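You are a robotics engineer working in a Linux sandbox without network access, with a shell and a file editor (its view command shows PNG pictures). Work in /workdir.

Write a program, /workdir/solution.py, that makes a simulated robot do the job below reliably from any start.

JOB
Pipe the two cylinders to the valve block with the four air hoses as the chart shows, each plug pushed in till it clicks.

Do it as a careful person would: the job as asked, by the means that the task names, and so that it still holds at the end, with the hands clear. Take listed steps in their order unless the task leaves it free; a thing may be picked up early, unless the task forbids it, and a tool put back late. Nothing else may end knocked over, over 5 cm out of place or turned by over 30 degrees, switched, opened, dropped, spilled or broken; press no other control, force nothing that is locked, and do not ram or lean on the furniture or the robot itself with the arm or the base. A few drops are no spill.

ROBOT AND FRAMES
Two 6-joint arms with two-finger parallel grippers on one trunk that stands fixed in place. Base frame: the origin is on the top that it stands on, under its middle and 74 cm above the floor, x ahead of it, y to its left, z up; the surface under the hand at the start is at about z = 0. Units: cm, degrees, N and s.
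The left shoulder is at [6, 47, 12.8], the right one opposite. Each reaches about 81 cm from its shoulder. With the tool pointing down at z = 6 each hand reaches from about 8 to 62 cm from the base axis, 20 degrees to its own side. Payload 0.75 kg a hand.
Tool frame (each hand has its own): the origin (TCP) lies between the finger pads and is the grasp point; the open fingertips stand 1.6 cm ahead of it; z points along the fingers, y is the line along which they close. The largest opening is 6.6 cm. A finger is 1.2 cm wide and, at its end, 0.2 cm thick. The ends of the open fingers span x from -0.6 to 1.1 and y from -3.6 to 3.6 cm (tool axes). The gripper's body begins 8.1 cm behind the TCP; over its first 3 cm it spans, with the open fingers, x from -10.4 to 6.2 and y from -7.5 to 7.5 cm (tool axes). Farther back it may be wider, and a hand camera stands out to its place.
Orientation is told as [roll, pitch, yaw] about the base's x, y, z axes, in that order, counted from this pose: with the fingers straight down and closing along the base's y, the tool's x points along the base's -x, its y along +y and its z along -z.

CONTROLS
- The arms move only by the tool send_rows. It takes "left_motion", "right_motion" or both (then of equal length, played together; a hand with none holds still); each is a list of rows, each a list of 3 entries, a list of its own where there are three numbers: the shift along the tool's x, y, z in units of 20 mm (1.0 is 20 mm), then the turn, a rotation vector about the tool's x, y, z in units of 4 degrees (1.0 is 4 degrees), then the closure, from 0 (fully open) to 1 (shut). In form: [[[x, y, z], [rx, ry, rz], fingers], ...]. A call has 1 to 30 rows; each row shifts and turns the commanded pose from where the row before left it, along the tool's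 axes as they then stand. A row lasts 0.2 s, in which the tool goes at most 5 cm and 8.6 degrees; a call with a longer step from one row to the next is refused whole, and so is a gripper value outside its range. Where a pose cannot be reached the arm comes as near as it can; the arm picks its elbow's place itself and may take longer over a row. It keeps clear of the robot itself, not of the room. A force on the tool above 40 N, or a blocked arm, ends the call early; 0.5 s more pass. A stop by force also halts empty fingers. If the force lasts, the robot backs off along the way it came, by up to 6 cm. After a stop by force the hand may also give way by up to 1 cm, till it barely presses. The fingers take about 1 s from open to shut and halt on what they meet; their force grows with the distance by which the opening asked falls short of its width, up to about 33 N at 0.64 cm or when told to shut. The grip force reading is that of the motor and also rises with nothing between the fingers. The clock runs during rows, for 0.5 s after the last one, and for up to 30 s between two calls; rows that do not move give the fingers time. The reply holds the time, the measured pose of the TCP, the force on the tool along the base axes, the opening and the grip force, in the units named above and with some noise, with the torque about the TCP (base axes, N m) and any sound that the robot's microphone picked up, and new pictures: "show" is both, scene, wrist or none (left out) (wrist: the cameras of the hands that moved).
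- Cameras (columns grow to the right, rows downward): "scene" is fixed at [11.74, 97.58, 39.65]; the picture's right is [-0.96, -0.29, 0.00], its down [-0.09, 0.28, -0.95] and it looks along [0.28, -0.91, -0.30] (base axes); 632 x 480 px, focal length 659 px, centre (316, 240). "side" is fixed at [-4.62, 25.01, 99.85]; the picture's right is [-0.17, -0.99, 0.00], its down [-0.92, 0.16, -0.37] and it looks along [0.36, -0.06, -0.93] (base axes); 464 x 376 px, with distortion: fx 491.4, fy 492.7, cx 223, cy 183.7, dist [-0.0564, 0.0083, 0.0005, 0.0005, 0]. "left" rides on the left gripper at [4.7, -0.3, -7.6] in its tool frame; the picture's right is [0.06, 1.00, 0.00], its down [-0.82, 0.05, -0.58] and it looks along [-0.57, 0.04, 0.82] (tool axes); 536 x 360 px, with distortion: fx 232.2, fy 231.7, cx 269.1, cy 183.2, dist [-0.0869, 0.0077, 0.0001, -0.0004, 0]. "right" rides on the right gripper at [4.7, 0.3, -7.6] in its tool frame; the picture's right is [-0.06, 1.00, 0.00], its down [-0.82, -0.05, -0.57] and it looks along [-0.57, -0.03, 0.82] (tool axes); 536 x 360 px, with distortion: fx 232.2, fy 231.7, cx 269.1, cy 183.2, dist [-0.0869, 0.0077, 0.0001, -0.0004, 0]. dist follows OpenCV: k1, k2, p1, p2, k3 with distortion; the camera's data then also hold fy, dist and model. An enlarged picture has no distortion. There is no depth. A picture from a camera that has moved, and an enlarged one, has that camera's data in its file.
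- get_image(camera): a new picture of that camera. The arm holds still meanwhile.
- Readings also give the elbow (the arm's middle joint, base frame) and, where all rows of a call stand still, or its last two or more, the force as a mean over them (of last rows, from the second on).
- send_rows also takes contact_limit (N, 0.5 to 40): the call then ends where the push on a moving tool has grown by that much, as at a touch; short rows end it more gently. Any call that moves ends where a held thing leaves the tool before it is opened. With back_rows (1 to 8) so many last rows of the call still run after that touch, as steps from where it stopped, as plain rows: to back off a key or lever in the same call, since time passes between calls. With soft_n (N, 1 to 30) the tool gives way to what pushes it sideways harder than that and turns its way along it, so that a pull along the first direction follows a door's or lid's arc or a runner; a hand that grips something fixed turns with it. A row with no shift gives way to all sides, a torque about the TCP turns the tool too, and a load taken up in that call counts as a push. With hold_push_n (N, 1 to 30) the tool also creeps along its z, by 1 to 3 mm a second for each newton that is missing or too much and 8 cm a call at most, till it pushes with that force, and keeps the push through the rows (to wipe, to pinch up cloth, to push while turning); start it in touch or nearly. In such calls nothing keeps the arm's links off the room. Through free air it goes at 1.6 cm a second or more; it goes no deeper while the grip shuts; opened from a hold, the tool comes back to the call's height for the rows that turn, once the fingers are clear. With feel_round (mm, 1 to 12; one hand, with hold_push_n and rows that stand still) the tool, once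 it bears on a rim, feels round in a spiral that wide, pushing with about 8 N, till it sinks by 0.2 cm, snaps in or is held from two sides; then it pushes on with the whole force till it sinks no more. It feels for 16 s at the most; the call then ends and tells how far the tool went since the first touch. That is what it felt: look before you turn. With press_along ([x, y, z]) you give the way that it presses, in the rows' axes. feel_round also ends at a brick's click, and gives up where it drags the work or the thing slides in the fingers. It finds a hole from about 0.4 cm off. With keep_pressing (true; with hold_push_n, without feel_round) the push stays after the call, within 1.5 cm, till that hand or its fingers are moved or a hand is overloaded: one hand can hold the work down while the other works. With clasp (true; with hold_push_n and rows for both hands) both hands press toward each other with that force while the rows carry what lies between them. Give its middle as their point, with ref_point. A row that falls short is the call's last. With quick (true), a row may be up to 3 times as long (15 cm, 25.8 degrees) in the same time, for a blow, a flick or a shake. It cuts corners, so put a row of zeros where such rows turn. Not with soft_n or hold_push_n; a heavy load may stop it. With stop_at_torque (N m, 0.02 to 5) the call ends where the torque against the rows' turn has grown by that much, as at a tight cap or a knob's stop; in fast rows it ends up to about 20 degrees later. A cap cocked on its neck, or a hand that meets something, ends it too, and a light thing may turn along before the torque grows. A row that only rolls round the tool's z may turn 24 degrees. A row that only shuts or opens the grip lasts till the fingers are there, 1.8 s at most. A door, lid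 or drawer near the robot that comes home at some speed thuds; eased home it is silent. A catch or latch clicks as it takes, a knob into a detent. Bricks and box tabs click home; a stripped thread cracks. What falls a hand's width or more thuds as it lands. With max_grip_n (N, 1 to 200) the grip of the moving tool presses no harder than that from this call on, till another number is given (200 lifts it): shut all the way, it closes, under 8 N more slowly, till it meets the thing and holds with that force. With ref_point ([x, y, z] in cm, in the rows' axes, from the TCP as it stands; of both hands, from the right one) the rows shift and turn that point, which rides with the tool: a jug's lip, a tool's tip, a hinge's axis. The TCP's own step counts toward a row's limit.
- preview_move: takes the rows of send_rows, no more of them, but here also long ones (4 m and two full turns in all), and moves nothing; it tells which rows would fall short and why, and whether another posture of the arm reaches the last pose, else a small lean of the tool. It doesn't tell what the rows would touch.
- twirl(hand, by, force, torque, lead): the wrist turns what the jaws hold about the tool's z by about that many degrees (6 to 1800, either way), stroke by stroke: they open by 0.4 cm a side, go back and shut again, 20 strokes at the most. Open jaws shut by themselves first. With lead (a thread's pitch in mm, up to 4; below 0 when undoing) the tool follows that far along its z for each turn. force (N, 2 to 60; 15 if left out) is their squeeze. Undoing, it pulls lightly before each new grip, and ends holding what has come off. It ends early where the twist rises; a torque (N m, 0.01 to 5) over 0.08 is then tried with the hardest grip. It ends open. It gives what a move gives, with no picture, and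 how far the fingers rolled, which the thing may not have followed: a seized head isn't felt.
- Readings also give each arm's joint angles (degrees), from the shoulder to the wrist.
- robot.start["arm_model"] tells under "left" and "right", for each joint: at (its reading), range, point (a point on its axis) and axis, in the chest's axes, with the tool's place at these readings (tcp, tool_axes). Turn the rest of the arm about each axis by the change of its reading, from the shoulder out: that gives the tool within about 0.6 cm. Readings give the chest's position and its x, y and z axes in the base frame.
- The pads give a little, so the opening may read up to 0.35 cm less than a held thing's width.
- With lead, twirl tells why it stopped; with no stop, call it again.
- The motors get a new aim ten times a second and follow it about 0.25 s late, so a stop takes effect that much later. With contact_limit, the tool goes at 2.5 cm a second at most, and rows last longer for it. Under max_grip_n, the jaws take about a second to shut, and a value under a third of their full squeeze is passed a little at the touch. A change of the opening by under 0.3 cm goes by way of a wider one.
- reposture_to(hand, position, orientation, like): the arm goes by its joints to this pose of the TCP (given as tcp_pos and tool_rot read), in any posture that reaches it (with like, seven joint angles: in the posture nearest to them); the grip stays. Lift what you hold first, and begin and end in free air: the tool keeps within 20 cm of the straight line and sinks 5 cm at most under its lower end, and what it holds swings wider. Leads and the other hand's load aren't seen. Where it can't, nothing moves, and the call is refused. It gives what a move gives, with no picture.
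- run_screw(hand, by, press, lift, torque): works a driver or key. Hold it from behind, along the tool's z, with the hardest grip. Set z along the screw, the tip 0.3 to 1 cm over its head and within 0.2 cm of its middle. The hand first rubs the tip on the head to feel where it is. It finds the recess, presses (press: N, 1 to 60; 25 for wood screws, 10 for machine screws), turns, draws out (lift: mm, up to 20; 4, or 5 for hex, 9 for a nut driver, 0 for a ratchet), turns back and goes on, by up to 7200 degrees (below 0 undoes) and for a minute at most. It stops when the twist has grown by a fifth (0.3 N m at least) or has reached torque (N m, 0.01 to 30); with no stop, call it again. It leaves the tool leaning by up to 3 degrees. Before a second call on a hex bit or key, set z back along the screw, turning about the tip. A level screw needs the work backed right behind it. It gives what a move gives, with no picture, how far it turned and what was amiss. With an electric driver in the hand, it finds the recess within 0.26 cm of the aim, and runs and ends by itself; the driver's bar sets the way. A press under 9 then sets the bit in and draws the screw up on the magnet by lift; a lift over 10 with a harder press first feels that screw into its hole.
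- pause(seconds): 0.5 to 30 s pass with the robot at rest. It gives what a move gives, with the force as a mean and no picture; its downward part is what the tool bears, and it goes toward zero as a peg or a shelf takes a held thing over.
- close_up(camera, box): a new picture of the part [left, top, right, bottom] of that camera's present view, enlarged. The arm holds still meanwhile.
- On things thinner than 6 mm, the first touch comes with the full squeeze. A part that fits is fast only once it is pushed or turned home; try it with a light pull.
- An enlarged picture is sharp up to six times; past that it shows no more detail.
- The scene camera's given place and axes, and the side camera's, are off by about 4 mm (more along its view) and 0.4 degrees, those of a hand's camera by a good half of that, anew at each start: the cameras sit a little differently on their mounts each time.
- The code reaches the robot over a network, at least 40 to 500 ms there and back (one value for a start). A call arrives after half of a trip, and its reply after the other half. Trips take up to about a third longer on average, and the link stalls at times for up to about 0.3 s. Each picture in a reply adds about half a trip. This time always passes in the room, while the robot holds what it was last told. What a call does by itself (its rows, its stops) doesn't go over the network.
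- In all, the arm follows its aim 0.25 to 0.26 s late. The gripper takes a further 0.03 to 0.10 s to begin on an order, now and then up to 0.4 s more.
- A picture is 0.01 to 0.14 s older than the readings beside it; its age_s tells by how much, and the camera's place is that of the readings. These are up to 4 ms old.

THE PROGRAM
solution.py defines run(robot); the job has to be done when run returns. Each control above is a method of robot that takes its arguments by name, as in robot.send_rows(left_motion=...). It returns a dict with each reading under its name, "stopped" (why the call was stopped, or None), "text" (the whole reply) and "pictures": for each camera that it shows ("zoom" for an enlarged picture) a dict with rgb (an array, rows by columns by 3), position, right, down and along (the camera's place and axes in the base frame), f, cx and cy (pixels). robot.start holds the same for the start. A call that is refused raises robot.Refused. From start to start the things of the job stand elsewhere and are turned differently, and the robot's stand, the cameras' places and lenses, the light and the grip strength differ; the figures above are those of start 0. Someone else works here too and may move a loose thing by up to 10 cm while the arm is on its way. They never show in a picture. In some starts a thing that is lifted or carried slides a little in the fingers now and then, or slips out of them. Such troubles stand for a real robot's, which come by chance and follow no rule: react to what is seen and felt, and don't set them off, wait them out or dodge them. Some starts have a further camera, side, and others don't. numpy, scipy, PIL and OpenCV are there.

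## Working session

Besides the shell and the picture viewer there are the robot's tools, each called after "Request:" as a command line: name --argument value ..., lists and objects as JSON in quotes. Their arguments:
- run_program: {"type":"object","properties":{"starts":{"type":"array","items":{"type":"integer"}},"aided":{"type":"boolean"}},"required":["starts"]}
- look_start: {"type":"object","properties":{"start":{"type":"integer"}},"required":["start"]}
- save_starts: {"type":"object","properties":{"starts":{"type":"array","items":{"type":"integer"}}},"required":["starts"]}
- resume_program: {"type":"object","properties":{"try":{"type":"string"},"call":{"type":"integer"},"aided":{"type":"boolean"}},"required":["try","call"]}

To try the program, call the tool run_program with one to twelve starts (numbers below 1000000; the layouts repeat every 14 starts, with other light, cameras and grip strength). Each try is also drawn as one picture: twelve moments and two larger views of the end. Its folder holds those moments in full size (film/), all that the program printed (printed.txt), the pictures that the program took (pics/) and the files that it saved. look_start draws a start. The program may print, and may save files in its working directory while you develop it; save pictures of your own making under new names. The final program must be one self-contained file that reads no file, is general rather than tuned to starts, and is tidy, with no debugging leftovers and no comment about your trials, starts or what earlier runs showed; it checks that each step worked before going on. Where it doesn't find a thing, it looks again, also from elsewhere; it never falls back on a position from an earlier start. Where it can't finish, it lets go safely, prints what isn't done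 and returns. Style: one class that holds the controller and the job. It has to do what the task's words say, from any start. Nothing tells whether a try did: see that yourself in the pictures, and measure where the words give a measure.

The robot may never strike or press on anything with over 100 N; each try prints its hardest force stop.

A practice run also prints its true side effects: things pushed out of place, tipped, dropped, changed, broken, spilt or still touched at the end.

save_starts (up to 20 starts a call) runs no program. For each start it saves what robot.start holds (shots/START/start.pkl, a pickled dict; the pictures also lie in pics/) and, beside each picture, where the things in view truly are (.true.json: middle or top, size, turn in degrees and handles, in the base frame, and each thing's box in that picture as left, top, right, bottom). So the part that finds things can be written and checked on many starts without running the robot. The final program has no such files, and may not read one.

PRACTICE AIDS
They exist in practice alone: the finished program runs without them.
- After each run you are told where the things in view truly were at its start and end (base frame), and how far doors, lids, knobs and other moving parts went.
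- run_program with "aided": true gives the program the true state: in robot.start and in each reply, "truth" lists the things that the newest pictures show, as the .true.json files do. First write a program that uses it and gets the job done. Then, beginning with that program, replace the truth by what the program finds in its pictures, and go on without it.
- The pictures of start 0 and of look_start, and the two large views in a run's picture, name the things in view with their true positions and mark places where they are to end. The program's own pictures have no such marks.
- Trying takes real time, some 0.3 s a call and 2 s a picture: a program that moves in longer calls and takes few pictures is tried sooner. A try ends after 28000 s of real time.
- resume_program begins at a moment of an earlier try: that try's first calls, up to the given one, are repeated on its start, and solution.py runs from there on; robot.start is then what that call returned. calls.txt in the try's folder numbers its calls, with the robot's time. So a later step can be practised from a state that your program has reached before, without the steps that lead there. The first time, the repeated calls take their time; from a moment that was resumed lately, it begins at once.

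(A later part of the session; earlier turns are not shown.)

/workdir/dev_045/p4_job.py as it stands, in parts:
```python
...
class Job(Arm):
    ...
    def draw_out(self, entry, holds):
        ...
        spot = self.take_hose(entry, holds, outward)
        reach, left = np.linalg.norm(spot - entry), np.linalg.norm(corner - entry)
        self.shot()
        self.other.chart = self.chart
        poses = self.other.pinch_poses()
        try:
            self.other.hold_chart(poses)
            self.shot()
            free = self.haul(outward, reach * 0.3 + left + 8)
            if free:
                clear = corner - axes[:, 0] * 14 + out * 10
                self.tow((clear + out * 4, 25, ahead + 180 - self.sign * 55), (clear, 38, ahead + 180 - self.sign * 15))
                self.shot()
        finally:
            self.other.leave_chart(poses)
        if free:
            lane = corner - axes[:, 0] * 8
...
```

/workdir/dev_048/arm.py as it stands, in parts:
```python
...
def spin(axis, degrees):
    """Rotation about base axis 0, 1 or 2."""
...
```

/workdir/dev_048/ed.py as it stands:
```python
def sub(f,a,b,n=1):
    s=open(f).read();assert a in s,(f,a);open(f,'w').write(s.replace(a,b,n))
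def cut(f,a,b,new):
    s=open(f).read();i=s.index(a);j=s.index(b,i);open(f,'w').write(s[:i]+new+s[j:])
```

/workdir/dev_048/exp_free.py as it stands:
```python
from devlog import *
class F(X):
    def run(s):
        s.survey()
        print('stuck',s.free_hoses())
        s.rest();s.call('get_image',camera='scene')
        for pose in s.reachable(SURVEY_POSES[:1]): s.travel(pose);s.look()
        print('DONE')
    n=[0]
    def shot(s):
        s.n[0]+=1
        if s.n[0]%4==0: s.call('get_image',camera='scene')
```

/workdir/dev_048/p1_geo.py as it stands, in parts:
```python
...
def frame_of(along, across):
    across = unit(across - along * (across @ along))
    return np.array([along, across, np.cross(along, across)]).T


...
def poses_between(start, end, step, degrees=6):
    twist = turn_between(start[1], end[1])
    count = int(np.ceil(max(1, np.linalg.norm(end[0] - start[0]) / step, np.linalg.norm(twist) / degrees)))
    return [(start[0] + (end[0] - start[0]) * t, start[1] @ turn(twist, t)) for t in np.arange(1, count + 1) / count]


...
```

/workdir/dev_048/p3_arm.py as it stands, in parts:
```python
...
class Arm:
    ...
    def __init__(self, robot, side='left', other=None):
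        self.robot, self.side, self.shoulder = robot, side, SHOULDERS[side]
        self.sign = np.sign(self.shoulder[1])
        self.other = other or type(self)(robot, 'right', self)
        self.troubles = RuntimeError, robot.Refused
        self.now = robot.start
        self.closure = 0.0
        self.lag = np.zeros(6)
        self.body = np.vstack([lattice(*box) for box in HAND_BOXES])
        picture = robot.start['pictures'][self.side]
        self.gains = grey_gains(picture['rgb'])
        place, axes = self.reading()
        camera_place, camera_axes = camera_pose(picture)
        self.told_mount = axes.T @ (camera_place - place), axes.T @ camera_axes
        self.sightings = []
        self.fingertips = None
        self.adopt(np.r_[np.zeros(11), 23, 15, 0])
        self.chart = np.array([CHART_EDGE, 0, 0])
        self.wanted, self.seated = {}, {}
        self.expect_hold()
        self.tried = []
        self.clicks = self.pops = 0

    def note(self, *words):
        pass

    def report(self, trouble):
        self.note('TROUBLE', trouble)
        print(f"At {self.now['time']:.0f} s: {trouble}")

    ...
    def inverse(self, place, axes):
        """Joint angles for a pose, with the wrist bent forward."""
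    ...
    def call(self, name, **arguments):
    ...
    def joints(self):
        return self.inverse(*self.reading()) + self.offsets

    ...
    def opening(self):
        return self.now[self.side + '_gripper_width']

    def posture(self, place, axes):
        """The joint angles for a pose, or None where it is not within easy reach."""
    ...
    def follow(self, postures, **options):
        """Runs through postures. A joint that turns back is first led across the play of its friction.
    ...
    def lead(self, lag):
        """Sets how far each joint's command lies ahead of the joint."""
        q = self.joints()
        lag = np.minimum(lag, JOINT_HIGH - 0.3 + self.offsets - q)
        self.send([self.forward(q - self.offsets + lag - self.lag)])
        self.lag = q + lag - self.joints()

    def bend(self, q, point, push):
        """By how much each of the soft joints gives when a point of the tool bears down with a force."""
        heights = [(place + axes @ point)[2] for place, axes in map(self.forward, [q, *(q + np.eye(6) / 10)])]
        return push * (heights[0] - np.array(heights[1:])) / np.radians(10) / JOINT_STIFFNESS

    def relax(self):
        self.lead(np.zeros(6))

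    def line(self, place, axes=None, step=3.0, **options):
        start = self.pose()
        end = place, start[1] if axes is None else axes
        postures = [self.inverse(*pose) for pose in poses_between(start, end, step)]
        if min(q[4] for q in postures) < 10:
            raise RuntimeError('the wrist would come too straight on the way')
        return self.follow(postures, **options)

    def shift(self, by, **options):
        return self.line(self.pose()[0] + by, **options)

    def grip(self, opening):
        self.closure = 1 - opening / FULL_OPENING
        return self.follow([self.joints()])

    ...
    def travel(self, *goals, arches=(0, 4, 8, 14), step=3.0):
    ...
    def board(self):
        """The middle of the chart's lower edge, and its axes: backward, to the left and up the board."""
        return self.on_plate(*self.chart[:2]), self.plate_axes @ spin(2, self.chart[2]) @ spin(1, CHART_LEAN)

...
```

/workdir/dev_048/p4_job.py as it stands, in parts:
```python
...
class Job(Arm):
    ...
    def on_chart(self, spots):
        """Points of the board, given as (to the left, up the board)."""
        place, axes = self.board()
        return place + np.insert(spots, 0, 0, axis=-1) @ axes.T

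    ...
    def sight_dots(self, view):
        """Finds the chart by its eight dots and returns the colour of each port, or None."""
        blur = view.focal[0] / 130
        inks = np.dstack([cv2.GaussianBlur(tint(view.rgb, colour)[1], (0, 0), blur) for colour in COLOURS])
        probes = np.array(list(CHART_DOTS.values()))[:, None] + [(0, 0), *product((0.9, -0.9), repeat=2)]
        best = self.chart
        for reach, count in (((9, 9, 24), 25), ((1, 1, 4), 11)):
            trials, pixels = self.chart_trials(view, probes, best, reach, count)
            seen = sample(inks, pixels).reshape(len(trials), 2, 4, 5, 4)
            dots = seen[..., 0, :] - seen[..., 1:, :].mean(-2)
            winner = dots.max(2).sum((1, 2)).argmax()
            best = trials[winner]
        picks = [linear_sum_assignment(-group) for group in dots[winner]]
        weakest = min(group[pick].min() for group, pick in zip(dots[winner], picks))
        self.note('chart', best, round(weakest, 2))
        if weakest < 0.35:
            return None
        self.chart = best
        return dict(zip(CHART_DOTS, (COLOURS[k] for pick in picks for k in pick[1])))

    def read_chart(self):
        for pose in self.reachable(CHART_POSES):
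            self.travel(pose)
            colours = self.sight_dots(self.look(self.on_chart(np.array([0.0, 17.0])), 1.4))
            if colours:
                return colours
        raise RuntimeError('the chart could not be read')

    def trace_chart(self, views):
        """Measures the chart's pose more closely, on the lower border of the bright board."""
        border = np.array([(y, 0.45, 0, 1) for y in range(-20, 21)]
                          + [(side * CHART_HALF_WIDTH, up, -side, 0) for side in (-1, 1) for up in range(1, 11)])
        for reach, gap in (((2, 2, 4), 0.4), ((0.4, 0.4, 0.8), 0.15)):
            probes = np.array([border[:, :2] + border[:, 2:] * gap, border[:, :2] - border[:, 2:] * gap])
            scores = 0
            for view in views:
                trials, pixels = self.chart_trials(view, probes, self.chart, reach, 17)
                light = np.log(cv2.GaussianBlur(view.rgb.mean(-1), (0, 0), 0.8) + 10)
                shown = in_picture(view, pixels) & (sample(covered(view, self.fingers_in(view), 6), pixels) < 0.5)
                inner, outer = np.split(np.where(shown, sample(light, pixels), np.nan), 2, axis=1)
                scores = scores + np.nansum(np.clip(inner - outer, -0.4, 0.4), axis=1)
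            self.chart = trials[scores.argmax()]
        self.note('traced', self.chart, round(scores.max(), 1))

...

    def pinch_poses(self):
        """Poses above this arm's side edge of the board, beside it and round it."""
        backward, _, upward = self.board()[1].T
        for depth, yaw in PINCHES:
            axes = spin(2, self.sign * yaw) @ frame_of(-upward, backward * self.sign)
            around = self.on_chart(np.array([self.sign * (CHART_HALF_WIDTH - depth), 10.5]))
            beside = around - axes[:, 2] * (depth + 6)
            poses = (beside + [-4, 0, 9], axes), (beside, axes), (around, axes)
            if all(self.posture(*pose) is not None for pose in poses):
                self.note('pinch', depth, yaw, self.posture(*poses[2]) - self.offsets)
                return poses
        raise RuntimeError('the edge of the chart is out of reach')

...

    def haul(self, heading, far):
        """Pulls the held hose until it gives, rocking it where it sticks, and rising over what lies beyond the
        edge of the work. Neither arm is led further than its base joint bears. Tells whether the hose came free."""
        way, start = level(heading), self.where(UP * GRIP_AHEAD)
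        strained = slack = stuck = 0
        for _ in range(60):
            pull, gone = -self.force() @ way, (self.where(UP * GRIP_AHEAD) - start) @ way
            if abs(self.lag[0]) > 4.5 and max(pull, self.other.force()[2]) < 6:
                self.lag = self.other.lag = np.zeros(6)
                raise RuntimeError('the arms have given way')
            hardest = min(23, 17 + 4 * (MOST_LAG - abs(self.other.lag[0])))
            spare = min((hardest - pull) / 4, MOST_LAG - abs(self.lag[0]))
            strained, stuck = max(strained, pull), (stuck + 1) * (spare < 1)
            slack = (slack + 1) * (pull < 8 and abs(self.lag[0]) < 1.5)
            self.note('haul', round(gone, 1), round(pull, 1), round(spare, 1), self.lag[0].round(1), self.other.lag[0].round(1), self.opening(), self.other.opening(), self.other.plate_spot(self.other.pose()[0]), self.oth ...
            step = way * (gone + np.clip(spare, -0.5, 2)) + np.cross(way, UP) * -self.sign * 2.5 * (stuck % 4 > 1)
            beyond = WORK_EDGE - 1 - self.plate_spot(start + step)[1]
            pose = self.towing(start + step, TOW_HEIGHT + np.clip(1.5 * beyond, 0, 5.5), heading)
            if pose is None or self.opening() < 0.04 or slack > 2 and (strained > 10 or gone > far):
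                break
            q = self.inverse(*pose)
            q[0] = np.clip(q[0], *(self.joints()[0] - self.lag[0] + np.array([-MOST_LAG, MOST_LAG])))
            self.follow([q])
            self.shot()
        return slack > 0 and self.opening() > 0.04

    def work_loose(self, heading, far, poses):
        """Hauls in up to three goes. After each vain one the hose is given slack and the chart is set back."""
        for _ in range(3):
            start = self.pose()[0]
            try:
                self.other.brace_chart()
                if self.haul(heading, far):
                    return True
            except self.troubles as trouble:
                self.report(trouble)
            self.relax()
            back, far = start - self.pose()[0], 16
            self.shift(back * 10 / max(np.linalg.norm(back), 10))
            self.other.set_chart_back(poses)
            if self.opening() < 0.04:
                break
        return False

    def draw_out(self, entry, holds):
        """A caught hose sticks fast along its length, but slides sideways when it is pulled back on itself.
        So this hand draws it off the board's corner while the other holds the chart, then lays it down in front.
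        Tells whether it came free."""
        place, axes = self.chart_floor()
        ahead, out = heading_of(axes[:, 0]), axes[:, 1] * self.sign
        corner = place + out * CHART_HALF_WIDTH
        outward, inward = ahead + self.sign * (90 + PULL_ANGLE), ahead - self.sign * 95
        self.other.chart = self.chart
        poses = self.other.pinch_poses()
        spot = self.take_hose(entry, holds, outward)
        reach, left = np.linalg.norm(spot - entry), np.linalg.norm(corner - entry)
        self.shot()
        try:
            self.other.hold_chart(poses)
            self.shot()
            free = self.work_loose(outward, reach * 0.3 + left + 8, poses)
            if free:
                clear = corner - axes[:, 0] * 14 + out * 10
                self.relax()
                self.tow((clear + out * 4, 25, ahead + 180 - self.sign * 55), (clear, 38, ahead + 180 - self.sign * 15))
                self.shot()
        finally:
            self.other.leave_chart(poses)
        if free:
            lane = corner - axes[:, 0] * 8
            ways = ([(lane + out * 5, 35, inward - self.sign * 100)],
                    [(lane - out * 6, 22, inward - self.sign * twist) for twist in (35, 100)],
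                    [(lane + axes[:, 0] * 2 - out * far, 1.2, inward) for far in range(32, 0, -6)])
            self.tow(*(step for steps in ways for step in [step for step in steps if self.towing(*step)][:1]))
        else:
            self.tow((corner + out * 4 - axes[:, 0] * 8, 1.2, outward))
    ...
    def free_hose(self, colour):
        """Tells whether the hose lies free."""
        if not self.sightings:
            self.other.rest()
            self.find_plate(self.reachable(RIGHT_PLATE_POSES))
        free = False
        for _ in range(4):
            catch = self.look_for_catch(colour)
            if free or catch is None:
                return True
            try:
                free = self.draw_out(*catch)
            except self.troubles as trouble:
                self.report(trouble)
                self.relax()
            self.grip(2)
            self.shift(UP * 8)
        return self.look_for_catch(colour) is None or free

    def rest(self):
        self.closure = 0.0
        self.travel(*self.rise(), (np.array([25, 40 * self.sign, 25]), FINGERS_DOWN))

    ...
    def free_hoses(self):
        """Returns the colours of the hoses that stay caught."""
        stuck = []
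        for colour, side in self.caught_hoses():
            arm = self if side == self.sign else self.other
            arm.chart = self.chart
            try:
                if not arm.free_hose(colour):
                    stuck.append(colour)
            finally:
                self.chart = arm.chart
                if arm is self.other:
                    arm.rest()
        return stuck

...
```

```bash
cd /workdir/dev; cat > /tmp/e60.py <<'E'
from ed import *
f='p4_job.py'
sub(f,"""        self.chart = best
        return dict""","""        self.chart = self.other.chart = best
        return dict""")
sub(f,"            self.chart = trials[scores.argmax()]\n","            self.chart = self.other.chart = trials[scores.argmax()]\n")
cut(f,"    def pinch_poses(self):","    def haul(self",'''    def plan_pinch(self):
        """Finds poses above this arm's side edge of the board, beside it and round it."""
        backward, _, upward = self.board()[1].T
        for depth, yaw in PINCHES:
            axes = spin(2, self.sign * yaw) @ frame_of(-upward, backward * self.sign)
            around = self.on_chart(np.array([self.sign * (CHART_HALF_WIDTH - depth), 10.5]))
            beside = around - axes[:, 2] * (depth + 6)
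            above = beside + [-4, 0, 9]
            if all(self.posture(place, axes) is not None for place in (above, beside, around)):
                self.note('pinch', depth, yaw, self.posture(around, axes) - self.offsets)
                self.pinch = SimpleNamespace(above=above, beside=beside, around=around, axes=axes)
                return
        raise RuntimeError('the edge of the chart is out of reach')

    def check_pinch(self):
        if self.opening() < 0.12 or self.pose()[0][2] < self.pinch.around[2] - 1.5:
            raise RuntimeError('the chart is not held')

    def hold_chart(self):
        self.closure = 0.0
        self.travel((self.pinch.above, self.pinch.axes))
        for place in (self.pinch.beside, self.pinch.around):
            self.line(place, self.pinch.axes, step=1.5)
        self.grip(0)
        self.check_pinch()

    def brace_chart(self):
        """Holds the chart down, so that the table takes a share of the pull, and leans outward on it."""
        self.lead(self.bend(self.joints(), np.zeros(3), 18) + [-3.5 * self.sign, 0, 0, 0, 0, 0])

    def set_chart_back(self):
        """The board creeps backward in the fingers under load, so the hand stops short of where it took it."""
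        self.relax()
        for pose in poses_between(self.pose(), (self.pinch.around - [1.5, 0, 0], self.pinch.axes), 2):
            self.check_pinch()
            self.follow([self.inverse(*pose)])
        self.relax()

    def leave_chart(self):
        with suppress(*self.troubles):
            self.set_chart_back()
        self.grip(FULL_OPENING)
        self.line(self.pinch.beside, self.pinch.axes, step=1.5)
        self.travel((self.pinch.above, self.pinch.axes))
        self.rest()

    def restore_chart(self, home):
        """Looks where the chart stands and, if it was dragged along, slides it home by its side edge."""
        self.read_chart()
        for _ in range(3):
            if (abs(self.chart - home) > [2.5, 1.5, 6]).any():
                self.plan_pinch()
                try:
                    self.hold_chart()
                    self.chart = home
                    self.plan_pinch()
                except self.troubles as trouble:
                    self.report(trouble)
                self.leave_chart()
                self.read_chart()
        self.rest()

''')
sub(f,"""        for _ in range(60):
            pull, gone""","""        for _ in range(60):
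            self.other.check_pinch()
            pull, gone""")
sub(f,"def work_loose(self, heading, far, poses):","def work_loose(self, heading, far):")
sub(f,"            self.other.set_chart_back(poses)\n","            self.other.set_chart_back()\n")
sub(f,"""        self.other.chart = self.chart
        poses = self.other.pinch_poses()
""","""        self.other.plan_pinch()
""")
sub(f,"self.other.hold_chart(poses)","self.other.hold_chart()")
sub(f,"reach * 0.3 + left + 8, poses)","reach * 0.3 + left + 8)")
sub(f,"self.other.leave_chart(poses)","self.other.leave_chart()")
sub(f,"""        free = False
        for _ in range(4):
            catch""","""        home, free = self.chart, False
        for _ in range(4):
            catch""")
sub(f,"""            self.shift(UP * 8)
        return self.look_for_catch""","""            self.shift(UP * 8)
            if not free:
                self.rest()
                (self if self.side == 'left' else self.other).restore_chart(home)
        return self.look_for_catch""")
sub(f,"""            arm.chart = self.chart
            try:""","""            try:""")
sub(f,"""                self.chart = arm.chart
""","")
sub('p3_arm.py',"        self.chart = np.array([CHART_EDGE, 0, 0])\n","        self.chart = np.array([CHART_EDGE, 0, 0])\n        self.pinch = None\n")
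E
cat ed.py; PYTHONPATH=. python /tmp/e60.py; diff ../dev_048/p4_job.py p4_job.py | head -220
cat > exp_slip.py <<'E'
from exp_free import *
class S(F):
    """injects a loss of hold"""
    k=[0]
    def go(s):
        s.k[0]=0; S.no=int(os.getcwd().split('start')[-1]); F.go(s)
    def shot(s):
        s.k[0]+=1
        mode=(S.no//14)%2
        when={5:6}.get(S.no%14,[12,22,17][(S.no//28)%3])
        if s.k[0]==when:
            a=s.other if mode==0 else s
            s.note('INJECT',a.side)
            a.closure=1-1.2/6.6
            for c in (a.closure,1):
                a.closure=c
                a.call('send_rows',**{a.side+'_motion':[[[0,0,0],[0,0,0],c]]*2})
            s.call('get_image',camera='scene')
        elif s.k[0]%6==0: s.call('get_image',camera='scene')
E
printf "import sys; sys.path.insert(0,'/workdir/dev')\nfrom exp_slip import *\ndef run(robot): S(robot).go()\n" > ../solution.py; python -c "import exp_slip"
```

```text
def sub(f,a,b,n=1):
    s=open(f).read();assert a in s,(f,a);open(f,'w').write(s.replace(a,b,n))
def cut(f,a,b,new):
    s=open(f).read();i=s.index(a);j=s.index(b,i);open(f,'w').write(s[:i]+new+s[j:])
38c38
<         self.chart = best
---
>         self.chart = self.other.chart = best
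62c62
<             self.chart = trials[scores.argmax()]
---
>             self.chart = self.other.chart = trials[scores.argmax()]
175,176c175,176
<     def pinch_poses(self):
<         """Poses above this arm's side edge of the board, beside it and round it."""
---
>     def plan_pinch(self):
>         """Finds poses above this arm's side edge of the board, beside it and round it."""
182,185c182,186
<             poses = (beside + [-4, 0, 9], axes), (beside, axes), (around, axes)
<             if all(self.posture(*pose) is not None for pose in poses):
<                 self.note('pinch', depth, yaw, self.posture(*poses[2]) - self.offsets)
<                 return poses
---
>             above = beside + [-4, 0, 9]
>             if all(self.posture(place, axes) is not None for place in (above, beside, around)):
>                 self.note('pinch', depth, yaw, self.posture(around, axes) - self.offsets)
>                 self.pinch = SimpleNamespace(above=above, beside=beside, around=around, axes=axes)
>                 return
188c189,193
<     def hold_chart(self, poses):
---
>     def check_pinch(self):
>         if self.opening() < 0.12 or self.pose()[0][2] < self.pinch.around[2] - 1.5:
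>             raise RuntimeError('the chart is not held')
> 
>     def hold_chart(self):
190,192c195,197
<         self.travel(poses[0])
<         for pose in poses[1:]:
<             self.line(*pose, step=1.5)
---
>         self.travel((self.pinch.above, self.pinch.axes))
>         for place in (self.pinch.beside, self.pinch.around):
>             self.line(place, self.pinch.axes, step=1.5)
194,195c199
<         if self.opening() < 0.12:
<             raise RuntimeError('the chart could not be held')
---
>         self.check_pinch()
201c205
<     def set_chart_back(self, poses):
---
>     def set_chart_back(self):
204c208,209
<         for pose in poses_between(self.pose(), (poses[2][0] - [1.5, 0, 0], poses[2][1]), 2):
---
>         for pose in poses_between(self.pose(), (self.pinch.around - [1.5, 0, 0], self.pinch.axes), 2):
>             self.check_pinch()
208,212c213,215
<     def leave_chart(self, poses):
<         try:
<             self.set_chart_back(poses)
<         except self.troubles as trouble:
<             self.report(trouble)
---
>     def leave_chart(self):
>         with suppress(*self.troubles):
>             self.set_chart_back()
214,215c217,234
<         self.line(*poses[1], step=1.5)
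<         self.travel(poses[0])
---
>         self.line(self.pinch.beside, self.pinch.axes, step=1.5)
>         self.travel((self.pinch.above, self.pinch.axes))
>         self.rest()
> 
>     def restore_chart(self, home):
>         """Looks where the chart stands and, if it was dragged along, slides it home by its side edge."""
>         self.read_chart()
>         for _ in range(3):
>             if (abs(self.chart - home) > [2.5, 1.5, 6]).any():
>                 self.plan_pinch()
>                 try:
>                     self.hold_chart()
>                     self.chart = home
>                     self.plan_pinch()
>                 except self.troubles as trouble:
>                     self.report(trouble)
>                 self.leave_chart()
>                 self.read_chart()
223a243
>             self.other.check_pinch()
244c264
<     def work_loose(self, heading, far, poses):
---
>     def work_loose(self, heading, far):
257c277
<             self.other.set_chart_back(poses)
---
>             self.other.set_chart_back()
270,271c290
<         self.other.chart = self.chart
<         poses = self.other.pinch_poses()
---
>         self.other.plan_pinch()
276c295
<             self.other.hold_chart(poses)
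---
>             self.other.hold_chart()
278c297
<             free = self.work_loose(outward, reach * 0.3 + left + 8, poses)
---
>             free = self.work_loose(outward, reach * 0.3 + left + 8)
285c304
<             self.other.leave_chart(poses)
---
>             self.other.leave_chart()
301c320
<         free = False
---
>         home, free = self.chart, False
312a332,334
>             if not free:
>                 self.rest()
>                 (self if self.side == 'left' else self.other).restore_chart(home)
887d908
<             arm.chart = self.chart
892d912
<                 self.chart = arm.chart
```

Request:
run_program --starts '[10,24,38,52,66,28,42,60,18,67,5,19]' --aided true

```text
start 10: the program ran to its end; ended at 250 s after 150 calls; force stops 0; side effects: none; picture: runs/050_start10/film.png
truly, at the start (base frame, cm): blue air hose middle [47.8, 4.8, 0.3]; blue hose plug middle [47.9, 25.8, 0.6], turned 179.0 degrees; blue hose plug middle [47.9, -16.2, 0.6], turned 0.0 degrees; yellow air hose middle [42.2, 22.7, 0.3]; yellow hose plug middle [47.0, 43.0, 0.6], turned -11.0 degrees; yellow hose plug middle [39.3, 2.1, 0.6], turned -178.0 degrees; red air hose middle [52.8, 20.4, 0.4]; red hose plug middle [55.3, 41.1, 0.7], turned 176.0 degrees; red hose plug middle [50.8, -0.2, 0.7], turned -4.0 degrees; black air hose middle [42.8, 23.6, 0.3]; black hose plug middle [41.9, 44.5, 0.6], turned 180.0 degrees; black hose plug middle [44.3, 2.7, 0.6], turned -4.0 degrees; red fuse middle [30.8, -22.8, 1.9], turned -90.0 degrees; plug-in relay middle [36.8, -22.8, 2.0], turned -90.0 degrees; terminal plug middle [24.8, -26.0, 1.7], turned -90.0 degrees; yellow fuse middle [30.8, -27.6, 1.9], turned -90.0 degrees
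truly, at the end (base frame, cm): blue air hose middle [47.2, 5.8, 0.3]; blue hose plug middle [48.4, 26.7, 0.7], turned -3.0 degrees; blue hose plug middle [47.5, -15.2, 0.7], turned 2.0 degrees; yellow air hose middle [41.7, 22.2, 0.4]; yellow hose plug middle [49.1, 41.5, 0.6], turned -32.0 degrees; yellow hose plug middle [39.4, 1.7, 0.6], turned -178.0 degrees; red air hose middle [50.9, 33.7, 2.0]; red hose plug middle [52.6, 40.2, 0.7], turned -4.0 degrees; red hose plug middle [47.4, 45.7, 1.1], turned 153.0 degrees; black air hose middle [42.0, 23.6, 0.3]; black hose plug middle [45.7, 44.1, 0.7], turned -20.0 degrees; black hose plug middle [40.8, 2.7, 0.7], turned -5.0 degrees; terminal plug middle [24.8, -34.0, 1.7], turned -90.0 degrees; power converter middle [30.8, -37.2, 1.8], turned -90.0 degrees; logic card middle [30.8, -32.4, 2.3], turned -90.0 degrees; plug-in relay middle [36.8, -37.2, 2.0], turned -90.0 degrees
    > TROUBLE the chart is not held
    > TROUBLE the chart is not held
    > TROUBLE the edge of the chart is out of reach
    > TROUBLE the edge of the chart is out of reach
    > TROUBLE the edge of the chart is out of reach
DONE

start 24: the program ran to its end; ended at 189 s after 136 calls; force stops 0; side effects: none; picture: runs/050_start24/film.png
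truly, at the start (base frame, cm): blue air hose middle [47.8, 4.8, 0.3]; blue hose plug middle [48.0, 25.8, 0.6], turned 179.0 degrees; blue hose plug middle [47.9, -16.2, 0.6], turned 0.0 degrees; yellow air hose middle [42.2, 22.7, 0.3]; yellow hose plug middle [47.0, 43.0, 0.6], turned -11.0 degrees; yellow hose plug middle [39.3, 2.1, 0.6], turned -178.0 degrees; red air hose middle [52.8, 20.4, 0.4]; red hose plug middle [55.3, 41.1, 0.7], turned 176.0 degrees; red hose plug middle [50.8, -0.3, 0.7], turned -4.0 degrees; black air hose middle [42.8, 23.5, 0.3]; black hose plug middle [41.9, 44.5, 0.6], turned 180.0 degrees; black hose plug middle [44.3, 2.7, 0.6], turned -4.0 degrees; plug-in relay middle [36.8, -37.2, 2.0], turned -90.0 degrees; relay unit chassis middle [35.3, -56.0, 4.1], turned -90.0 degrees; power converter middle [30.8, -37.2, 1.8], turned -90.0 degrees; plug-in relay middle [36.8, -32.4, 2.0], turned -90.0 degrees
truly, at the end (base frame, cm): blue air hose middle [47.9, 5.8, 0.3]; blue hose plug middle [48.3, 26.8, 0.7], turned -5.0 degrees; blue hose plug middle [49.8, -15.0, 0.7], turned -174.0 degrees; yellow air hose middle [42.1, 22.8, 0.3]; yellow hose plug middle [48.0, 42.8, 0.7], turned -22.0 degrees; yellow hose plug middle [39.2, 2.2, 0.7], turned 179.0 degrees; red air hose middle [50.1, 15.9, 1.4]; red hose plug middle [46.7, 33.1, 0.7], turned -144.0 degrees; red hose plug middle [41.7, 8.1, 0.7], turned -144.0 degrees; black air hose middle [42.3, 23.9, 0.3]; black hose plug middle [47.0, 44.2, 0.7], turned 158.0 degrees; black hose plug middle [40.6, 3.0, 0.6], turned 3.0 degrees; terminal plug middle [24.8, -34.0, 1.7], turned -90.0 degrees; power converter middle [30.8, -37.2, 1.8], turned -90.0 degrees; logic card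 middle [30.8, -32.4, 2.3], turned -90.0 degrees; plug-in relay middle [36.8, -37.2, 2.0], turned -90.0 degrees
DONE

start 38: the program ran to its end; ended at 193 s after 126 calls; force stops 0; side effects: none; picture: runs/050_start38/film.png
truly, at the start (base frame, cm): blue air hose middle [47.8, 4.8, 0.3]; blue hose plug middle [48.0, 25.8, 0.6], turned 179.0 degrees; blue hose plug middle [47.9, -16.2, 0.6], turned 0.0 degrees; yellow air hose middle [42.2, 22.7, 0.3]; yellow hose plug middle [47.0, 43.0, 0.6], turned -11.0 degrees; yellow hose plug middle [39.3, 2.1, 0.6], turned -178.0 degrees; red air hose middle [52.8, 20.4, 0.4]; red hose plug middle [55.3, 41.1, 0.7], turned 176.0 degrees; red hose plug middle [50.8, -0.3, 0.7], turned -4.0 degrees; black air hose middle [42.8, 23.5, 0.3]; black hose plug middle [41.9, 44.5, 0.6], turned 180.0 degrees; black hose plug middle [44.3, 2.7, 0.6], turned -4.0 degrees; red fuse middle [30.8, -22.8, 1.9], turned -90.0 degrees; plug-in relay middle [36.8, -22.8, 2.0], turned -90.0 degrees; terminal plug middle [24.8, -26.0, 1.7], turned -90.0 degrees; yellow fuse middle [30.8, -27.6, 1.9], turned -90.0 degrees
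truly, at the end (base frame, cm): blue air hose middle [48.0, 5.9, 0.3]; blue hose plug middle [48.3, 26.7, 0.7], turned 175.0 degrees; blue hose plug middle [51.3, -14.6, 0.7], turned 12.0 degrees; yellow air hose middle [41.9, 22.8, 0.3]; yellow hose plug middle [47.1, 43.1, 0.7], turned -18.0 degrees; yellow hose plug middle [38.9, 2.2, 0.7], turned 178.0 degrees; red air hose middle [47.9, 16.9, 1.1]; red hose plug middle [47.3, 35.8, 0.7], turned -161.0 degrees; red hose plug middle [41.7, 5.8, 0.8], turned -125.0 degrees; black air hose middle [41.5, 24.4, 0.3]; black hose plug middle [42.4, 45.3, 0.7], turned -1.0 degrees; black hose plug middle [40.2, 3.5, 0.7], turned -178.0 degrees; terminal plug middle [24.8, -34.0, 1.7], turned -90.0 degrees; power converter middle [30.8, -37.2, 1.8], turned -90.0 degrees; logic card middle [30.8, -32.4, 2.3], turned -90.0 degrees; plug-in relay middle [36.8, -37.2, 2.0], turned -90.0 degrees
    > TROUBLE the chart is not held
    > TROUBLE the chart is not held
DONE

start 52: the program ran to its end; ended at 199 s after 142 calls; force stops 0; side effects: none; picture: runs/050_start52/film.png
truly, at the start (base frame, cm): blue air hose middle [47.8, 4.8, 0.3]; blue hose plug middle [47.9, 25.8, 0.6], turned 179.0 degrees; blue hose plug middle [47.9, -16.2, 0.6], turned 0.0 degrees; yellow air hose middle [42.2, 22.7, 0.3]; yellow hose plug middle [47.0, 43.0, 0.6], turned -11.0 degrees; yellow hose plug middle [39.3, 2.1, 0.6], turned -178.0 degrees; red air hose middle [52.8, 20.4, 0.4]; red hose plug middle [55.3, 41.1, 0.7], turned 176.0 degrees; red hose plug middle [50.8, -0.2, 0.7], turned -4.0 degrees; black air hose middle [42.8, 23.6, 0.3]; black hose plug middle [41.9, 44.5, 0.6], turned 180.0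 degrees; black hose plug middle [44.3, 2.7, 0.6], turned -4.0 degrees; red fuse middle [30.8, -22.8, 1.9], turned -90.0 degrees; plug-in relay middle [36.8, -22.8, 2.0], turned -90.0 degrees; terminal plug middle [24.8, -26.0, 1.7], turned -90.0 degrees; yellow fuse middle [30.8, -27.6, 1.9], turned -90.0 degrees
truly, at the end (base frame, cm): blue air hose middle [46.6, 5.2, 0.3]; blue hose plug middle [46.8, 26.0, 0.7], turned -173.0 degrees; blue hose plug middle [43.1, -15.4, 0.7], turned -14.0 degrees; yellow air hose middle [42.0, 20.7, 0.3]; yellow hose plug middle [47.6, 40.5, 0.7], turned -6.0 degrees; yellow hose plug middle [39.0, 0.7, 0.7], turned -173.0 degrees; red air hose middle [50.3, 17.8, 1.5]; red hose plug middle [44.4, 31.5, 0.7], turned -117.0 degrees; red hose plug middle [52.5, 4.6, 0.7], turned -104.0 degrees; black air hose middle [41.4, 24.5, 0.3]; black hose plug middle [41.7, 45.4, 0.7], turned -3.0 degrees; black hose plug middle [40.8, 3.5, 0.7], turned -3.0 degrees; terminal plug middle [24.8, -34.0, 1.7], turned -90.0 degrees; power converter middle [30.8, -37.2, 1.8], turned -90.0 degrees; logic card middle [30.8, -32.4, 2.3], turned -90.0 degrees; plug-in relay middle [36.8, -37.2, 2.0], turned -90.0 degrees
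DONE

start 66: the program crashed; ended at 138 s after 103 calls; force stops 0; side effects: none; picture: runs/050_start66/film.png
truly, at the start (base frame, cm): blue air hose middle [47.8, 4.8, 0.3]; blue hose plug middle [47.9, 25.8, 0.6], turned 179.0 degrees; blue hose plug middle [47.9, -16.2, 0.6], turned 0.0 degrees; yellow air hose middle [42.2, 22.7, 0.3]; yellow hose plug middle [47.0, 43.0, 0.6], turned -11.0 degrees; yellow hose plug middle [39.3, 2.1, 0.6], turned -178.0 degrees; red air hose middle [52.8, 20.4, 0.4]; red hose plug middle [55.3, 41.1, 0.7], turned 176.0 degrees; red hose plug middle [50.8, -0.2, 0.7], turned -4.0 degrees; black air hose middle [42.8, 23.6, 0.3]; black hose plug middle [41.9, 44.5, 0.6], turned 180.0 degrees; black hose plug middle [44.3, 2.7, 0.6], turned -4.0 degrees; plug-in relay middle [36.8, -22.8, 2.0], turned -90.0 degrees; red fuse middle [30.8, -22.8, 1.9], turned -90.0 degrees; plug-in relay middle [36.8, -27.6, 2.0], turned -90.0 degrees; yellow fuse middle [30.8, -27.6, 1.9], turned -90.0 degrees
truly, at the end (base frame, cm): blue air hose middle [49.1, 6.2, 0.3]; blue hose plug middle [48.4, 27.1, 0.6], turned -4.0 degrees; blue hose plug middle [53.5, -14.2, 0.7], turned -160.0 degrees; yellow air hose middle [42.0, 22.7, 0.3]; yellow hose plug middle [47.1, 43.0, 0.7], turned -13.0 degrees; yellow hose plug middle [39.2, 2.1, 0.6], turned -178.0 degrees; red air hose middle [48.1, 54.3, -4.4]; red hose plug middle [58.5, 45.4, 1.0], turned 91.0 degrees; red hose plug middle [46.5, 59.0, -20.0], turned 167.0 degrees; black air hose middle [41.8, 24.0, 0.3]; black hose plug middle [42.2, 44.9, 0.6], turned -180.0 degrees; black hose plug middle [40.7, 3.0, 0.7], turned -3.0 degrees; terminal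 plug middle [24.8, -34.0, 1.7], turned -90.0 degrees; power converter middle [30.8, -37.2, 1.8], turned -90.0 degrees; logic card middle [30.8, -32.4, 2.3], turned -90.0 degrees; plug-in relay middle [36.8, -37.2, 2.0], turned -90.0 degrees
    > TROUBLE the chart is not held
    > TROUBLE stopped in row 1 (right hand): the held thing left the tool; the commanded pose is now the measured one
    > TROUBLE the chart is not held

Traceback (most recent call last):
  File "solution.py", line 3, in run
    def run(robot): S(robot).go()
                    ~~~~~~~~~~~^^
  File "/workdir/dev/exp_slip.py", line 6, in go
    s.k[0]=0; S.no=int(os.getcwd().split('start')[-1]); F.go(s)
                                                        ~~~~^^^
  File "/workdir/dev/devlog.py", line 40, in go
    try: s.run()
         ~~~~~^^
  File "/workdir/dev/exp_free.py", line 5, in run
    print('stuck',s.free_hoses())
                  ~~~~~~~~~~~~^^
  File "/workdir/dev/p4_job.py", line 910, in free_hoses
    if not arm.free_hose(colour):
           ~~~~~~~~~~~~~^^^^^^^^
  File "/workdir/dev/p4_job.py", line 334, in free_hose
    (self if self.side == 'left' else self.other).restore_chart(home)
    ~~~~~~~~~~~~~~~~~~~~~~~~~~~~~~~~~~~~~~~~~~~~~~~~~~~~~~~~~~~^^^^^^
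  File "/workdir/dev/p4_job.py", line 223, in restore_chart
    self.read_chart()
    ~~~~~~~~~~~~~~~^^
  File "/workdir/dev/p4_job.py", line 47, in read_chart
    raise RuntimeError('the chart could not be read')
RuntimeError: the chart could not be read

start 28: the program ran to its end; ended at 308 s after 221 calls; force stops 0; side effects: none; picture: runs/050_start28/film.png
truly, at the start (base frame, cm): blue air hose middle [42.7, 6.4, 0.3]; blue hose plug middle [43.2, 27.4, 0.6], turned 179.0 degrees; blue hose plug middle [42.2, -14.6, 0.6], turned 0.0 degrees; yellow air hose middle [38.1, 21.1, 0.3]; yellow hose plug middle [39.2, 42.0, 0.6], turned -4.0 degrees; yellow hose plug middle [36.8, 0.2, 0.6], turned 177.0 degrees; red air hose middle [48.9, 21.5, 0.4]; red hose plug middle [51.7, 42.2, 0.7], turned -12.0 degrees; red hose plug middle [46.3, 0.8, 0.6], turned 175.0 degrees; black air hose middle [41.3, 12.6, 0.5]; black hose plug middle [40.8, 33.6, 0.6], turned -180.0 degrees; black hose plug middle [45.4, -7.7, 0.6], turned 19.0 degrees; plug-in relay middle [31.8, -37.2, 2.0], turned -90.0 degrees; relay unit chassis middle [30.3, -56.0, 4.1], turned -90.0 degrees; plug-in relay middle [31.8, -32.4, 2.0], turned -90.0 degrees; power converter middle [25.8, -37.2, 1.8], turned -90.0 degrees
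truly, at the end (base frame, cm): blue air hose middle [42.7, 6.4, 0.3]; blue hose plug middle [42.4, 27.3, 0.7], turned 5.0 degrees; blue hose plug middle [42.9, -14.5, 0.7], turned -176.0 degrees; yellow air hose middle [38.0, 21.1, 0.3]; yellow hose plug middle [38.5, 42.0, 0.7], turned -1.0 degrees; yellow hose plug middle [36.9, 0.1, 0.7], turned 177.0 degrees; red air hose middle [42.1, 18.9, 0.5]; red hose plug middle [36.1, 35.3, 0.7], turned 78.0 degrees; red hose plug middle [43.7, -0.3, 0.7], turned 174.0 degrees; black air hose middle [40.6, 11.3, 0.4]; black hose plug middle [39.9, 32.2, 0.7], turned -6.0 degrees; black hose plug middle [45.4, -8.8, 0.7], turned -157.0 degrees; power converter middle [25.8, -37.2, 1.8], turned -90.0 degrees; logic card middle [25.8, -32.4, 2.3], turned -90.0 degrees; plug-in relay middle [31.8, -37.2, 2.0], turned -90.0 degrees; terminal plug middle [19.8, -34.0, 1.7], turned -90.0 degrees
    > TROUBLE the chart is not held
    > TROUBLE the chart is not held
    > TROUBLE the hose could not be taken
    > TROUBLE the hose could not be taken
DONE

start 42: the program ran to its end; ended at 215 s after 147 calls; force stops 0; side effects: none; picture: runs/050_start42/film.png
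truly, at the start (base frame, cm): blue air hose middle [42.6, 6.4, 0.3]; blue hose plug middle [43.2, 27.4, 0.6], turned 179.0 degrees; blue hose plug middle [42.2, -14.5, 0.6], turned 0.0 degrees; yellow air hose middle [38.0, 21.1, 0.3]; yellow hose plug middle [39.2, 42.0, 0.6], turned -4.0 degrees; yellow hose plug middle [36.8, 0.2, 0.6], turned 177.0 degrees; red air hose middle [48.9, 21.5, 0.4]; red hose plug middle [51.7, 42.2, 0.7], turned -12.0 degrees; red hose plug middle [46.3, 0.8, 0.6], turned 175.0 degrees; black air hose middle [41.3, 12.7, 0.5]; black hose plug middle [40.7, 33.6, 0.6], turned -180.0 degrees; black hose plug middle [45.4, -7.7, 0.6], turned 19.0 degrees; plug-in relay middle [31.8, -22.8, 2.0], turned -90.0 degrees; red fuse middle [25.8, -22.8, 1.9], turned -90.0 degrees; plug-in relay middle [31.8, -27.6, 2.0], turned -90.0 degrees; terminal plug middle [19.8, -26.0, 1.7], turned -90.0 degrees
truly, at the end (base frame, cm): blue air hose middle [42.8, 6.4, 0.3]; blue hose plug middle [43.0, 27.4, 0.7], turned -1.0 degrees; blue hose plug middle [43.2, -14.5, 0.7], turned 3.0 degrees; yellow air hose middle [37.0, 21.2, 0.3]; yellow hose plug middle [38.8, 42.0, 0.7], turned -2.0 degrees; yellow hose plug middle [36.5, 0.4, 0.7], turned -172.0 degrees; red air hose middle [43.7, 14.2, 1.6]; red hose plug middle [42.3, 32.5, 0.7], turned -157.0 degrees; red hose plug middle [36.9, 6.7, 0.7], turned -141.0 degrees; black air hose middle [41.6, 11.4, 0.4]; black hose plug middle [40.6, 32.3, 0.6], turned -178.0 degrees; black hose plug middle [45.2, -9.1, 0.7], turned 16.0 degrees; power converter middle [25.8, -37.2, 1.8], turned -90.0 degrees; plug-in relay middle [31.8, -37.2, 2.0], turned -90.0 degrees; logic card middle [25.8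, -32.4, 2.3], turned -90.0 degrees; terminal plug middle [19.8, -34.0, 1.7], turned -90.0 degrees
DONE

start 60: the program ran to its end; ended at 246 s after 150 calls; force stops 0; side effects: none; picture: runs/050_start60/film.png
truly, at the start (base frame, cm): blue air hose middle [41.7, 24.6, 0.5]; blue hose plug middle [38.6, 45.0, 0.7], turned 14.0 degrees; blue hose plug middle [38.8, 4.2, 0.7], turned 168.0 degrees; yellow air hose middle [39.7, 7.8, 0.4]; yellow hose plug middle [34.8, 27.7, 0.6], turned 26.0 degrees; yellow hose plug middle [40.5, -13.1, 0.6], turned -179.0 degrees; red air hose middle [47.7, 21.4, 0.4]; red hose plug middle [50.6, 42.0, 0.7], turned 176.0 degrees; red hose plug middle [45.5, 0.7, 0.6], turned -5.0 degrees; black air hose middle [38.0, 13.6, 0.4]; black hose plug middle [46.9, 32.2, 0.7], turned 147.0 degrees; black hose plug middle [36.0, -6.6, 0.6], turned 7.0 degrees; plug-in relay middle [31.8, -22.8, 2.0], turned -90.0 degrees; red fuse middle [25.8, -22.8, 1.9], turned -90.0 degrees; terminal plug middle [19.8, -26.0, 1.7], turned -90.0 degrees; plug-in relay middle [31.8, -27.6, 2.0], turned -90.0 degrees
truly, at the end (base frame, cm): blue air hose middle [40.6, 24.8, 0.4]; blue hose plug middle [38.8, 45.2, 0.7], turned 9.0 degrees; blue hose plug middle [35.0, 5.6, 0.7], turned 150.0 degrees; yellow air hose middle [39.3, 7.8, 0.3]; yellow hose plug middle [35.9, 28.5, 0.7], turned 10.0 degrees; yellow hose plug middle [40.5, -13.1, 0.7], turned -179.0 degrees; red air hose middle [43.1, 11.4, 1.1]; red hose plug middle [40.5, 19.9, 0.7], turned 39.0 degrees; red hose plug middle [38.3, 22.3, 1.0], turned 89.0 degrees; black air hose middle [36.8, 16.4, 0.3]; black hose plug middle [41.9, 36.7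, 0.7], turned 170.0 degrees; black hose plug middle [33.5, -4.2, 0.7], turned -2.0 degrees; power converter middle [25.8, -37.2, 1.8], turned -90.0 degrees; logic card middle [25.8, -32.4, 2.3], turned -90.0 degrees; plug-in relay middle [31.8, -37.2, 2.0], turned -90.0 degrees; terminal plug middle [19.8, -34.0, 1.7], turned -90.0 degrees
    > TROUBLE the chart is not held
    > TROUBLE the chart is not held
DONE

start 18: the program ran to its end; ended at 199 s after 137 calls; force stops 0; side effects: none; picture: runs/050_start18/film.png
truly, at the start (base frame, cm): blue air hose middle [41.7, 24.6, 0.5]; blue hose plug middle [38.7, 45.0, 0.7], turned 14.0 degrees; blue hose plug middle [38.8, 4.2, 0.7], turned 168.0 degrees; yellow air hose middle [39.7, 7.8, 0.4]; yellow hose plug middle [34.8, 27.7, 0.6], turned 25.0 degrees; yellow hose plug middle [40.5, -13.1, 0.6], turned -179.0 degrees; red air hose middle [47.7, 21.3, 0.4]; red hose plug middle [50.6, 42.0, 0.7], turned 176.0 degrees; red hose plug middle [45.5, 0.6, 0.6], turned -5.0 degrees; black air hose middle [38.0, 13.6, 0.4]; black hose plug middle [46.9, 32.2, 0.7], turned 147.0 degrees; black hose plug middle [36.0, -6.7, 0.6], turned 7.0 degrees; plug-in relay middle [31.8, -22.8, 2.0], turned -90.0 degrees; red fuse middle [25.8, -22.8, 1.9], turned -90.0 degrees; plug-in relay middle [31.8, -27.6, 2.0], turned -90.0 degrees; yellow fuse middle [25.8, -27.6, 1.9], turned -90.0 degrees
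truly, at the end (base frame, cm): blue air hose middle [40.8, 24.9, 0.5]; blue hose plug middle [38.6, 45.2, 0.7], turned 18.0 degrees; blue hose plug middle [35.2, 5.4, 0.7], turned 154.0 degrees; yellow air hose middle [38.6, 7.7, 0.4]; yellow hose plug middle [35.6, 28.5, 0.7], turned 4.0 degrees; yellow hose plug middle [40.2, -13.2, 0.7], turned -179.0 degrees; red air hose middle [39.4, 15.8, 0.8]; red hose plug middle [44.0, 34.1, 0.7], turned 148.0 degrees; red hose plug middle [35.1, -1.3, 0.7], turned -57.0 degrees; black air hose middle [36.6, 13.9, 0.4]; black hose plug middle [44.8, 32.9, 0.6], turned -32.0 degrees; black hose plug middle [33.6, -6.5, 0.7], turned 5.0 degrees; power converter middle [25.8, -37.2, 1.8], turned -90.0 degrees; logic card middle [25.8, -32.4, 2.3], turned -90.0 degrees; plug-in relay middle [31.8, -37.2, 2.0], turned -90.0 degrees; terminal plug middle [19.8, -34.0, 1.7], turned -90.0 degrees
DONE

start 67: the program ran to its end; ended at 222 s after 146 calls; force stops 0; side effects: none; picture: runs/050_start67/film.png
truly, at the start (base frame, cm): blue air hose middle [44.1, 6.8, 0.3]; blue hose plug middle [43.0, 27.7, 0.6], turned -177.0 degrees; blue hose plug middle [45.4, -14.2, 0.6], turned 3.0 degrees; yellow air hose middle [35.5, 14.9, 1.4]; yellow hose plug middle [31.8, 34.9, 1.9], turned -104.0 degrees; yellow hose plug middle [36.7, -5.9, 0.6], turned 0.0 degrees; red air hose middle [47.7, 21.4, 0.4]; red hose plug middle [50.2, 42.1, 0.7], turned -16.0 degrees; red hose plug middle [45.5, 0.7, 0.7], turned 173.0 degrees; black air hose middle [38.0, 23.2, 0.3]; black hose plug middle [36.0, 44.1, 0.6], turned -171.0 degrees; black hose plug middle [40.0, 2.3, 0.6], turned 5.0 degrees; plug-in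 relay middle [31.8, -37.2, 2.0], turned -90.0 degrees; relay unit chassis middle [30.3, -56.0, 4.1], turned -90.0 degrees; plug-in relay middle [31.8, -32.4, 2.0], turned -90.0 degrees; main board middle [43.8, -30.0, 2.5], turned -90.0 degrees
truly, at the end (base frame, cm): blue air hose middle [40.4, 7.8, 0.3]; blue hose plug middle [42.1, 28.7, 0.7], turned -8.0 degrees; blue hose plug middle [40.4, -13.1, 0.7], turned 178.0 degrees; yellow air hose middle [35.3, 16.9, 0.4]; yellow hose plug middle [31.8, 37.4, 1.5], turned -160.0 degrees; yellow hose plug middle [36.3, -4.0, 0.7], turned 1.0 degrees; red air hose middle [43.7, 14.5, 1.4]; red hose plug middle [42.5, 33.0, 0.7], turned -165.0 degrees; red hose plug middle [38.7, 10.0, 0.7], turned -167.0 degrees; black air hose middle [37.0, 24.1, 0.3]; black hose plug middle [33.7, 44.7, 0.7], turned 23.0 degrees; black hose plug middle [38.7, 3.2, 0.7], turned -172.0 degrees; power converter middle [25.8, -37.2, 1.8], turned -90.0 degrees; logic card middle [25.8, -32.4, 2.3], turned -90.0 degrees; plug-in relay middle [31.8, -37.2, 2.0], turned -90.0 degrees; terminal plug middle [19.8, -34.0, 1.7], turned -90.0 degrees
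    > TROUBLE the chart is not held
    > TROUBLE the chart is not held
DONE

start 5: the program ran to its end; ended at 165 s after 101 calls; force stops 0; side effects: ru relay0 tipped; picture: runs/050_start5/film.png
truly, at the start (base frame, cm): blue air hose middle [47.0, 8.8, 0.4]; blue hose plug middle [42.5, 29.0, 0.6], turned -158.0 degrees; blue hose plug middle [52.3, -11.0, 0.7], turned 14.0 degrees; yellow air hose middle [36.9, 22.0, 0.3]; yellow hose plug middle [37.1, 43.0, 0.6], turned -1.0 degrees; yellow hose plug middle [36.5, 1.0, 0.6], turned 179.0 degrees; red air hose middle [46.2, 20.1, 0.3]; red hose plug middle [45.8, 41.0, 0.6], turned 2.0 degrees; red hose plug middle [46.4, -0.9, 0.6], turned -179.0 degrees; black air hose middle [40.4, 20.5, 0.3]; black hose plug middle [40.6, 41.4, 0.7], turned 179.0 degrees; black hose plug middle [40.1, -0.5, 0.7], turned -1.0 degrees; plug-in relay middle [31.8, -37.2, 2.0], turned -90.0 degrees; relay unit chassis middle [30.3, -56.0, 4.1], turned -90.0 degrees; plug-in relay middle [31.8, -32.4, 2.0], turned -90.0 degrees; power converter middle [25.8, -37.2, 1.8], turned -90.0 degrees
truly, at the end (base frame, cm): blue air hose middle [45.4, 9.1, 3.5]; blue hose plug middle [36.9, 10.0, 1.0], turned -32.0 degrees; blue hose plug middle [47.8, -2.1, 0.7], turned 156.0 degrees; yellow air hose middle [36.8, 22.0, 0.3]; yellow hose plug middle [37.1, 43.0, 0.6], turned -1.0 degrees; yellow hose plug middle [36.5, 1.0, 0.7], turned -179.0 degrees; red air hose middle [45.4, 19.9, 0.3]; red hose plug middle [45.9, 40.9, 0.7], turned 3.0 degrees; red hose plug middle [43.5, -1.0, 0.7], turned -7.0 degrees; black air hose middle [38.3, 18.6, 0.3]; black hose plug middle [40.6, 39.4, 0.7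], turned -10.0 degrees; black hose plug middle [40.2, -1.9, 0.7], turned -163.0 degrees; power converter middle [25.8, -37.2, 1.8], turned -90.0 degrees; logic card middle [25.8, -32.4, 2.3], turned -90.0 degrees; plug-in relay middle [31.8, -37.2, 2.0], turned -90.0 degrees; terminal plug middle [19.8, -34.0, 1.7], turned -90.0 degrees
    > TROUBLE the chart is not held
DONE

start 19: the program ran to its end; ended at 225 s after 125 calls; force stops 0; side effects: none; picture: runs/050_start19/film.png
truly, at the start (base frame, cm): blue air hose middle [47.0, 8.8, 0.4]; blue hose plug middle [42.5, 29.0, 0.6], turned -158.0 degrees; blue hose plug middle [52.3, -11.0, 0.7], turned 14.0 degrees; yellow air hose middle [36.9, 22.0, 0.3]; yellow hose plug middle [37.1, 43.0, 0.6], turned -1.0 degrees; yellow hose plug middle [36.5, 1.0, 0.6], turned 179.0 degrees; red air hose middle [46.2, 20.1, 0.3]; red hose plug middle [45.8, 41.0, 0.6], turned 2.0 degrees; red hose plug middle [46.4, -0.9, 0.6], turned -179.0 degrees; black air hose middle [40.4, 20.5, 0.3]; black hose plug middle [40.6, 41.4, 0.7], turned 179.0 degrees; black hose plug middle [40.1, -0.5, 0.7], turned -1.0 degrees; plug-in relay middle [31.8, -37.2, 2.0], turned -90.0 degrees; relay unit chassis middle [30.3, -56.0, 4.1], turned -90.0 degrees; plug-in relay middle [31.8, -32.4, 2.0], turned -90.0 degrees; power converter middle [25.8, -37.2, 1.8], turned -90.0 degrees
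truly, at the end (base frame, cm): blue air hose middle [42.6, 4.8, 1.9]; blue hose plug middle [38.6, -5.1, 0.7], turned 2.0 degrees; blue hose plug middle [43.1, -5.2, 0.7], turned 79.0 degrees; yellow air hose middle [36.8, 22.0, 0.3]; yellow hose plug middle [37.1, 43.0, 0.6], turned -1.0 degrees; yellow hose plug middle [36.5, 1.0, 0.7], turned -178.0 degrees; red air hose middle [45.2, 19.9, 0.3]; red hose plug middle [45.9, 40.8, 0.7], turned 1.0 degrees; red hose plug middle [42.5, -0.9, 0.7], turned -10.0 degrees; black air hose middle [39.6, 20.3, 0.3]; black hose plug middle [40.6, 41.3, 0.7], turned 177.0 degrees; black hose plug middle [40.1, -0.6, 0.7], turned -175.0 degrees; power converter middle [25.8, -37.2, 1.8], turned -90.0 degrees; plug-in relay middle [31.8, -37.2, 2.0], turned -90.0 degrees; logic card middle [25.8, -32.4, 2.3], turned -90.0 degrees; terminal plug middle [19.8, -34.0, 1.7], turned -90.0 degrees
DONE
```

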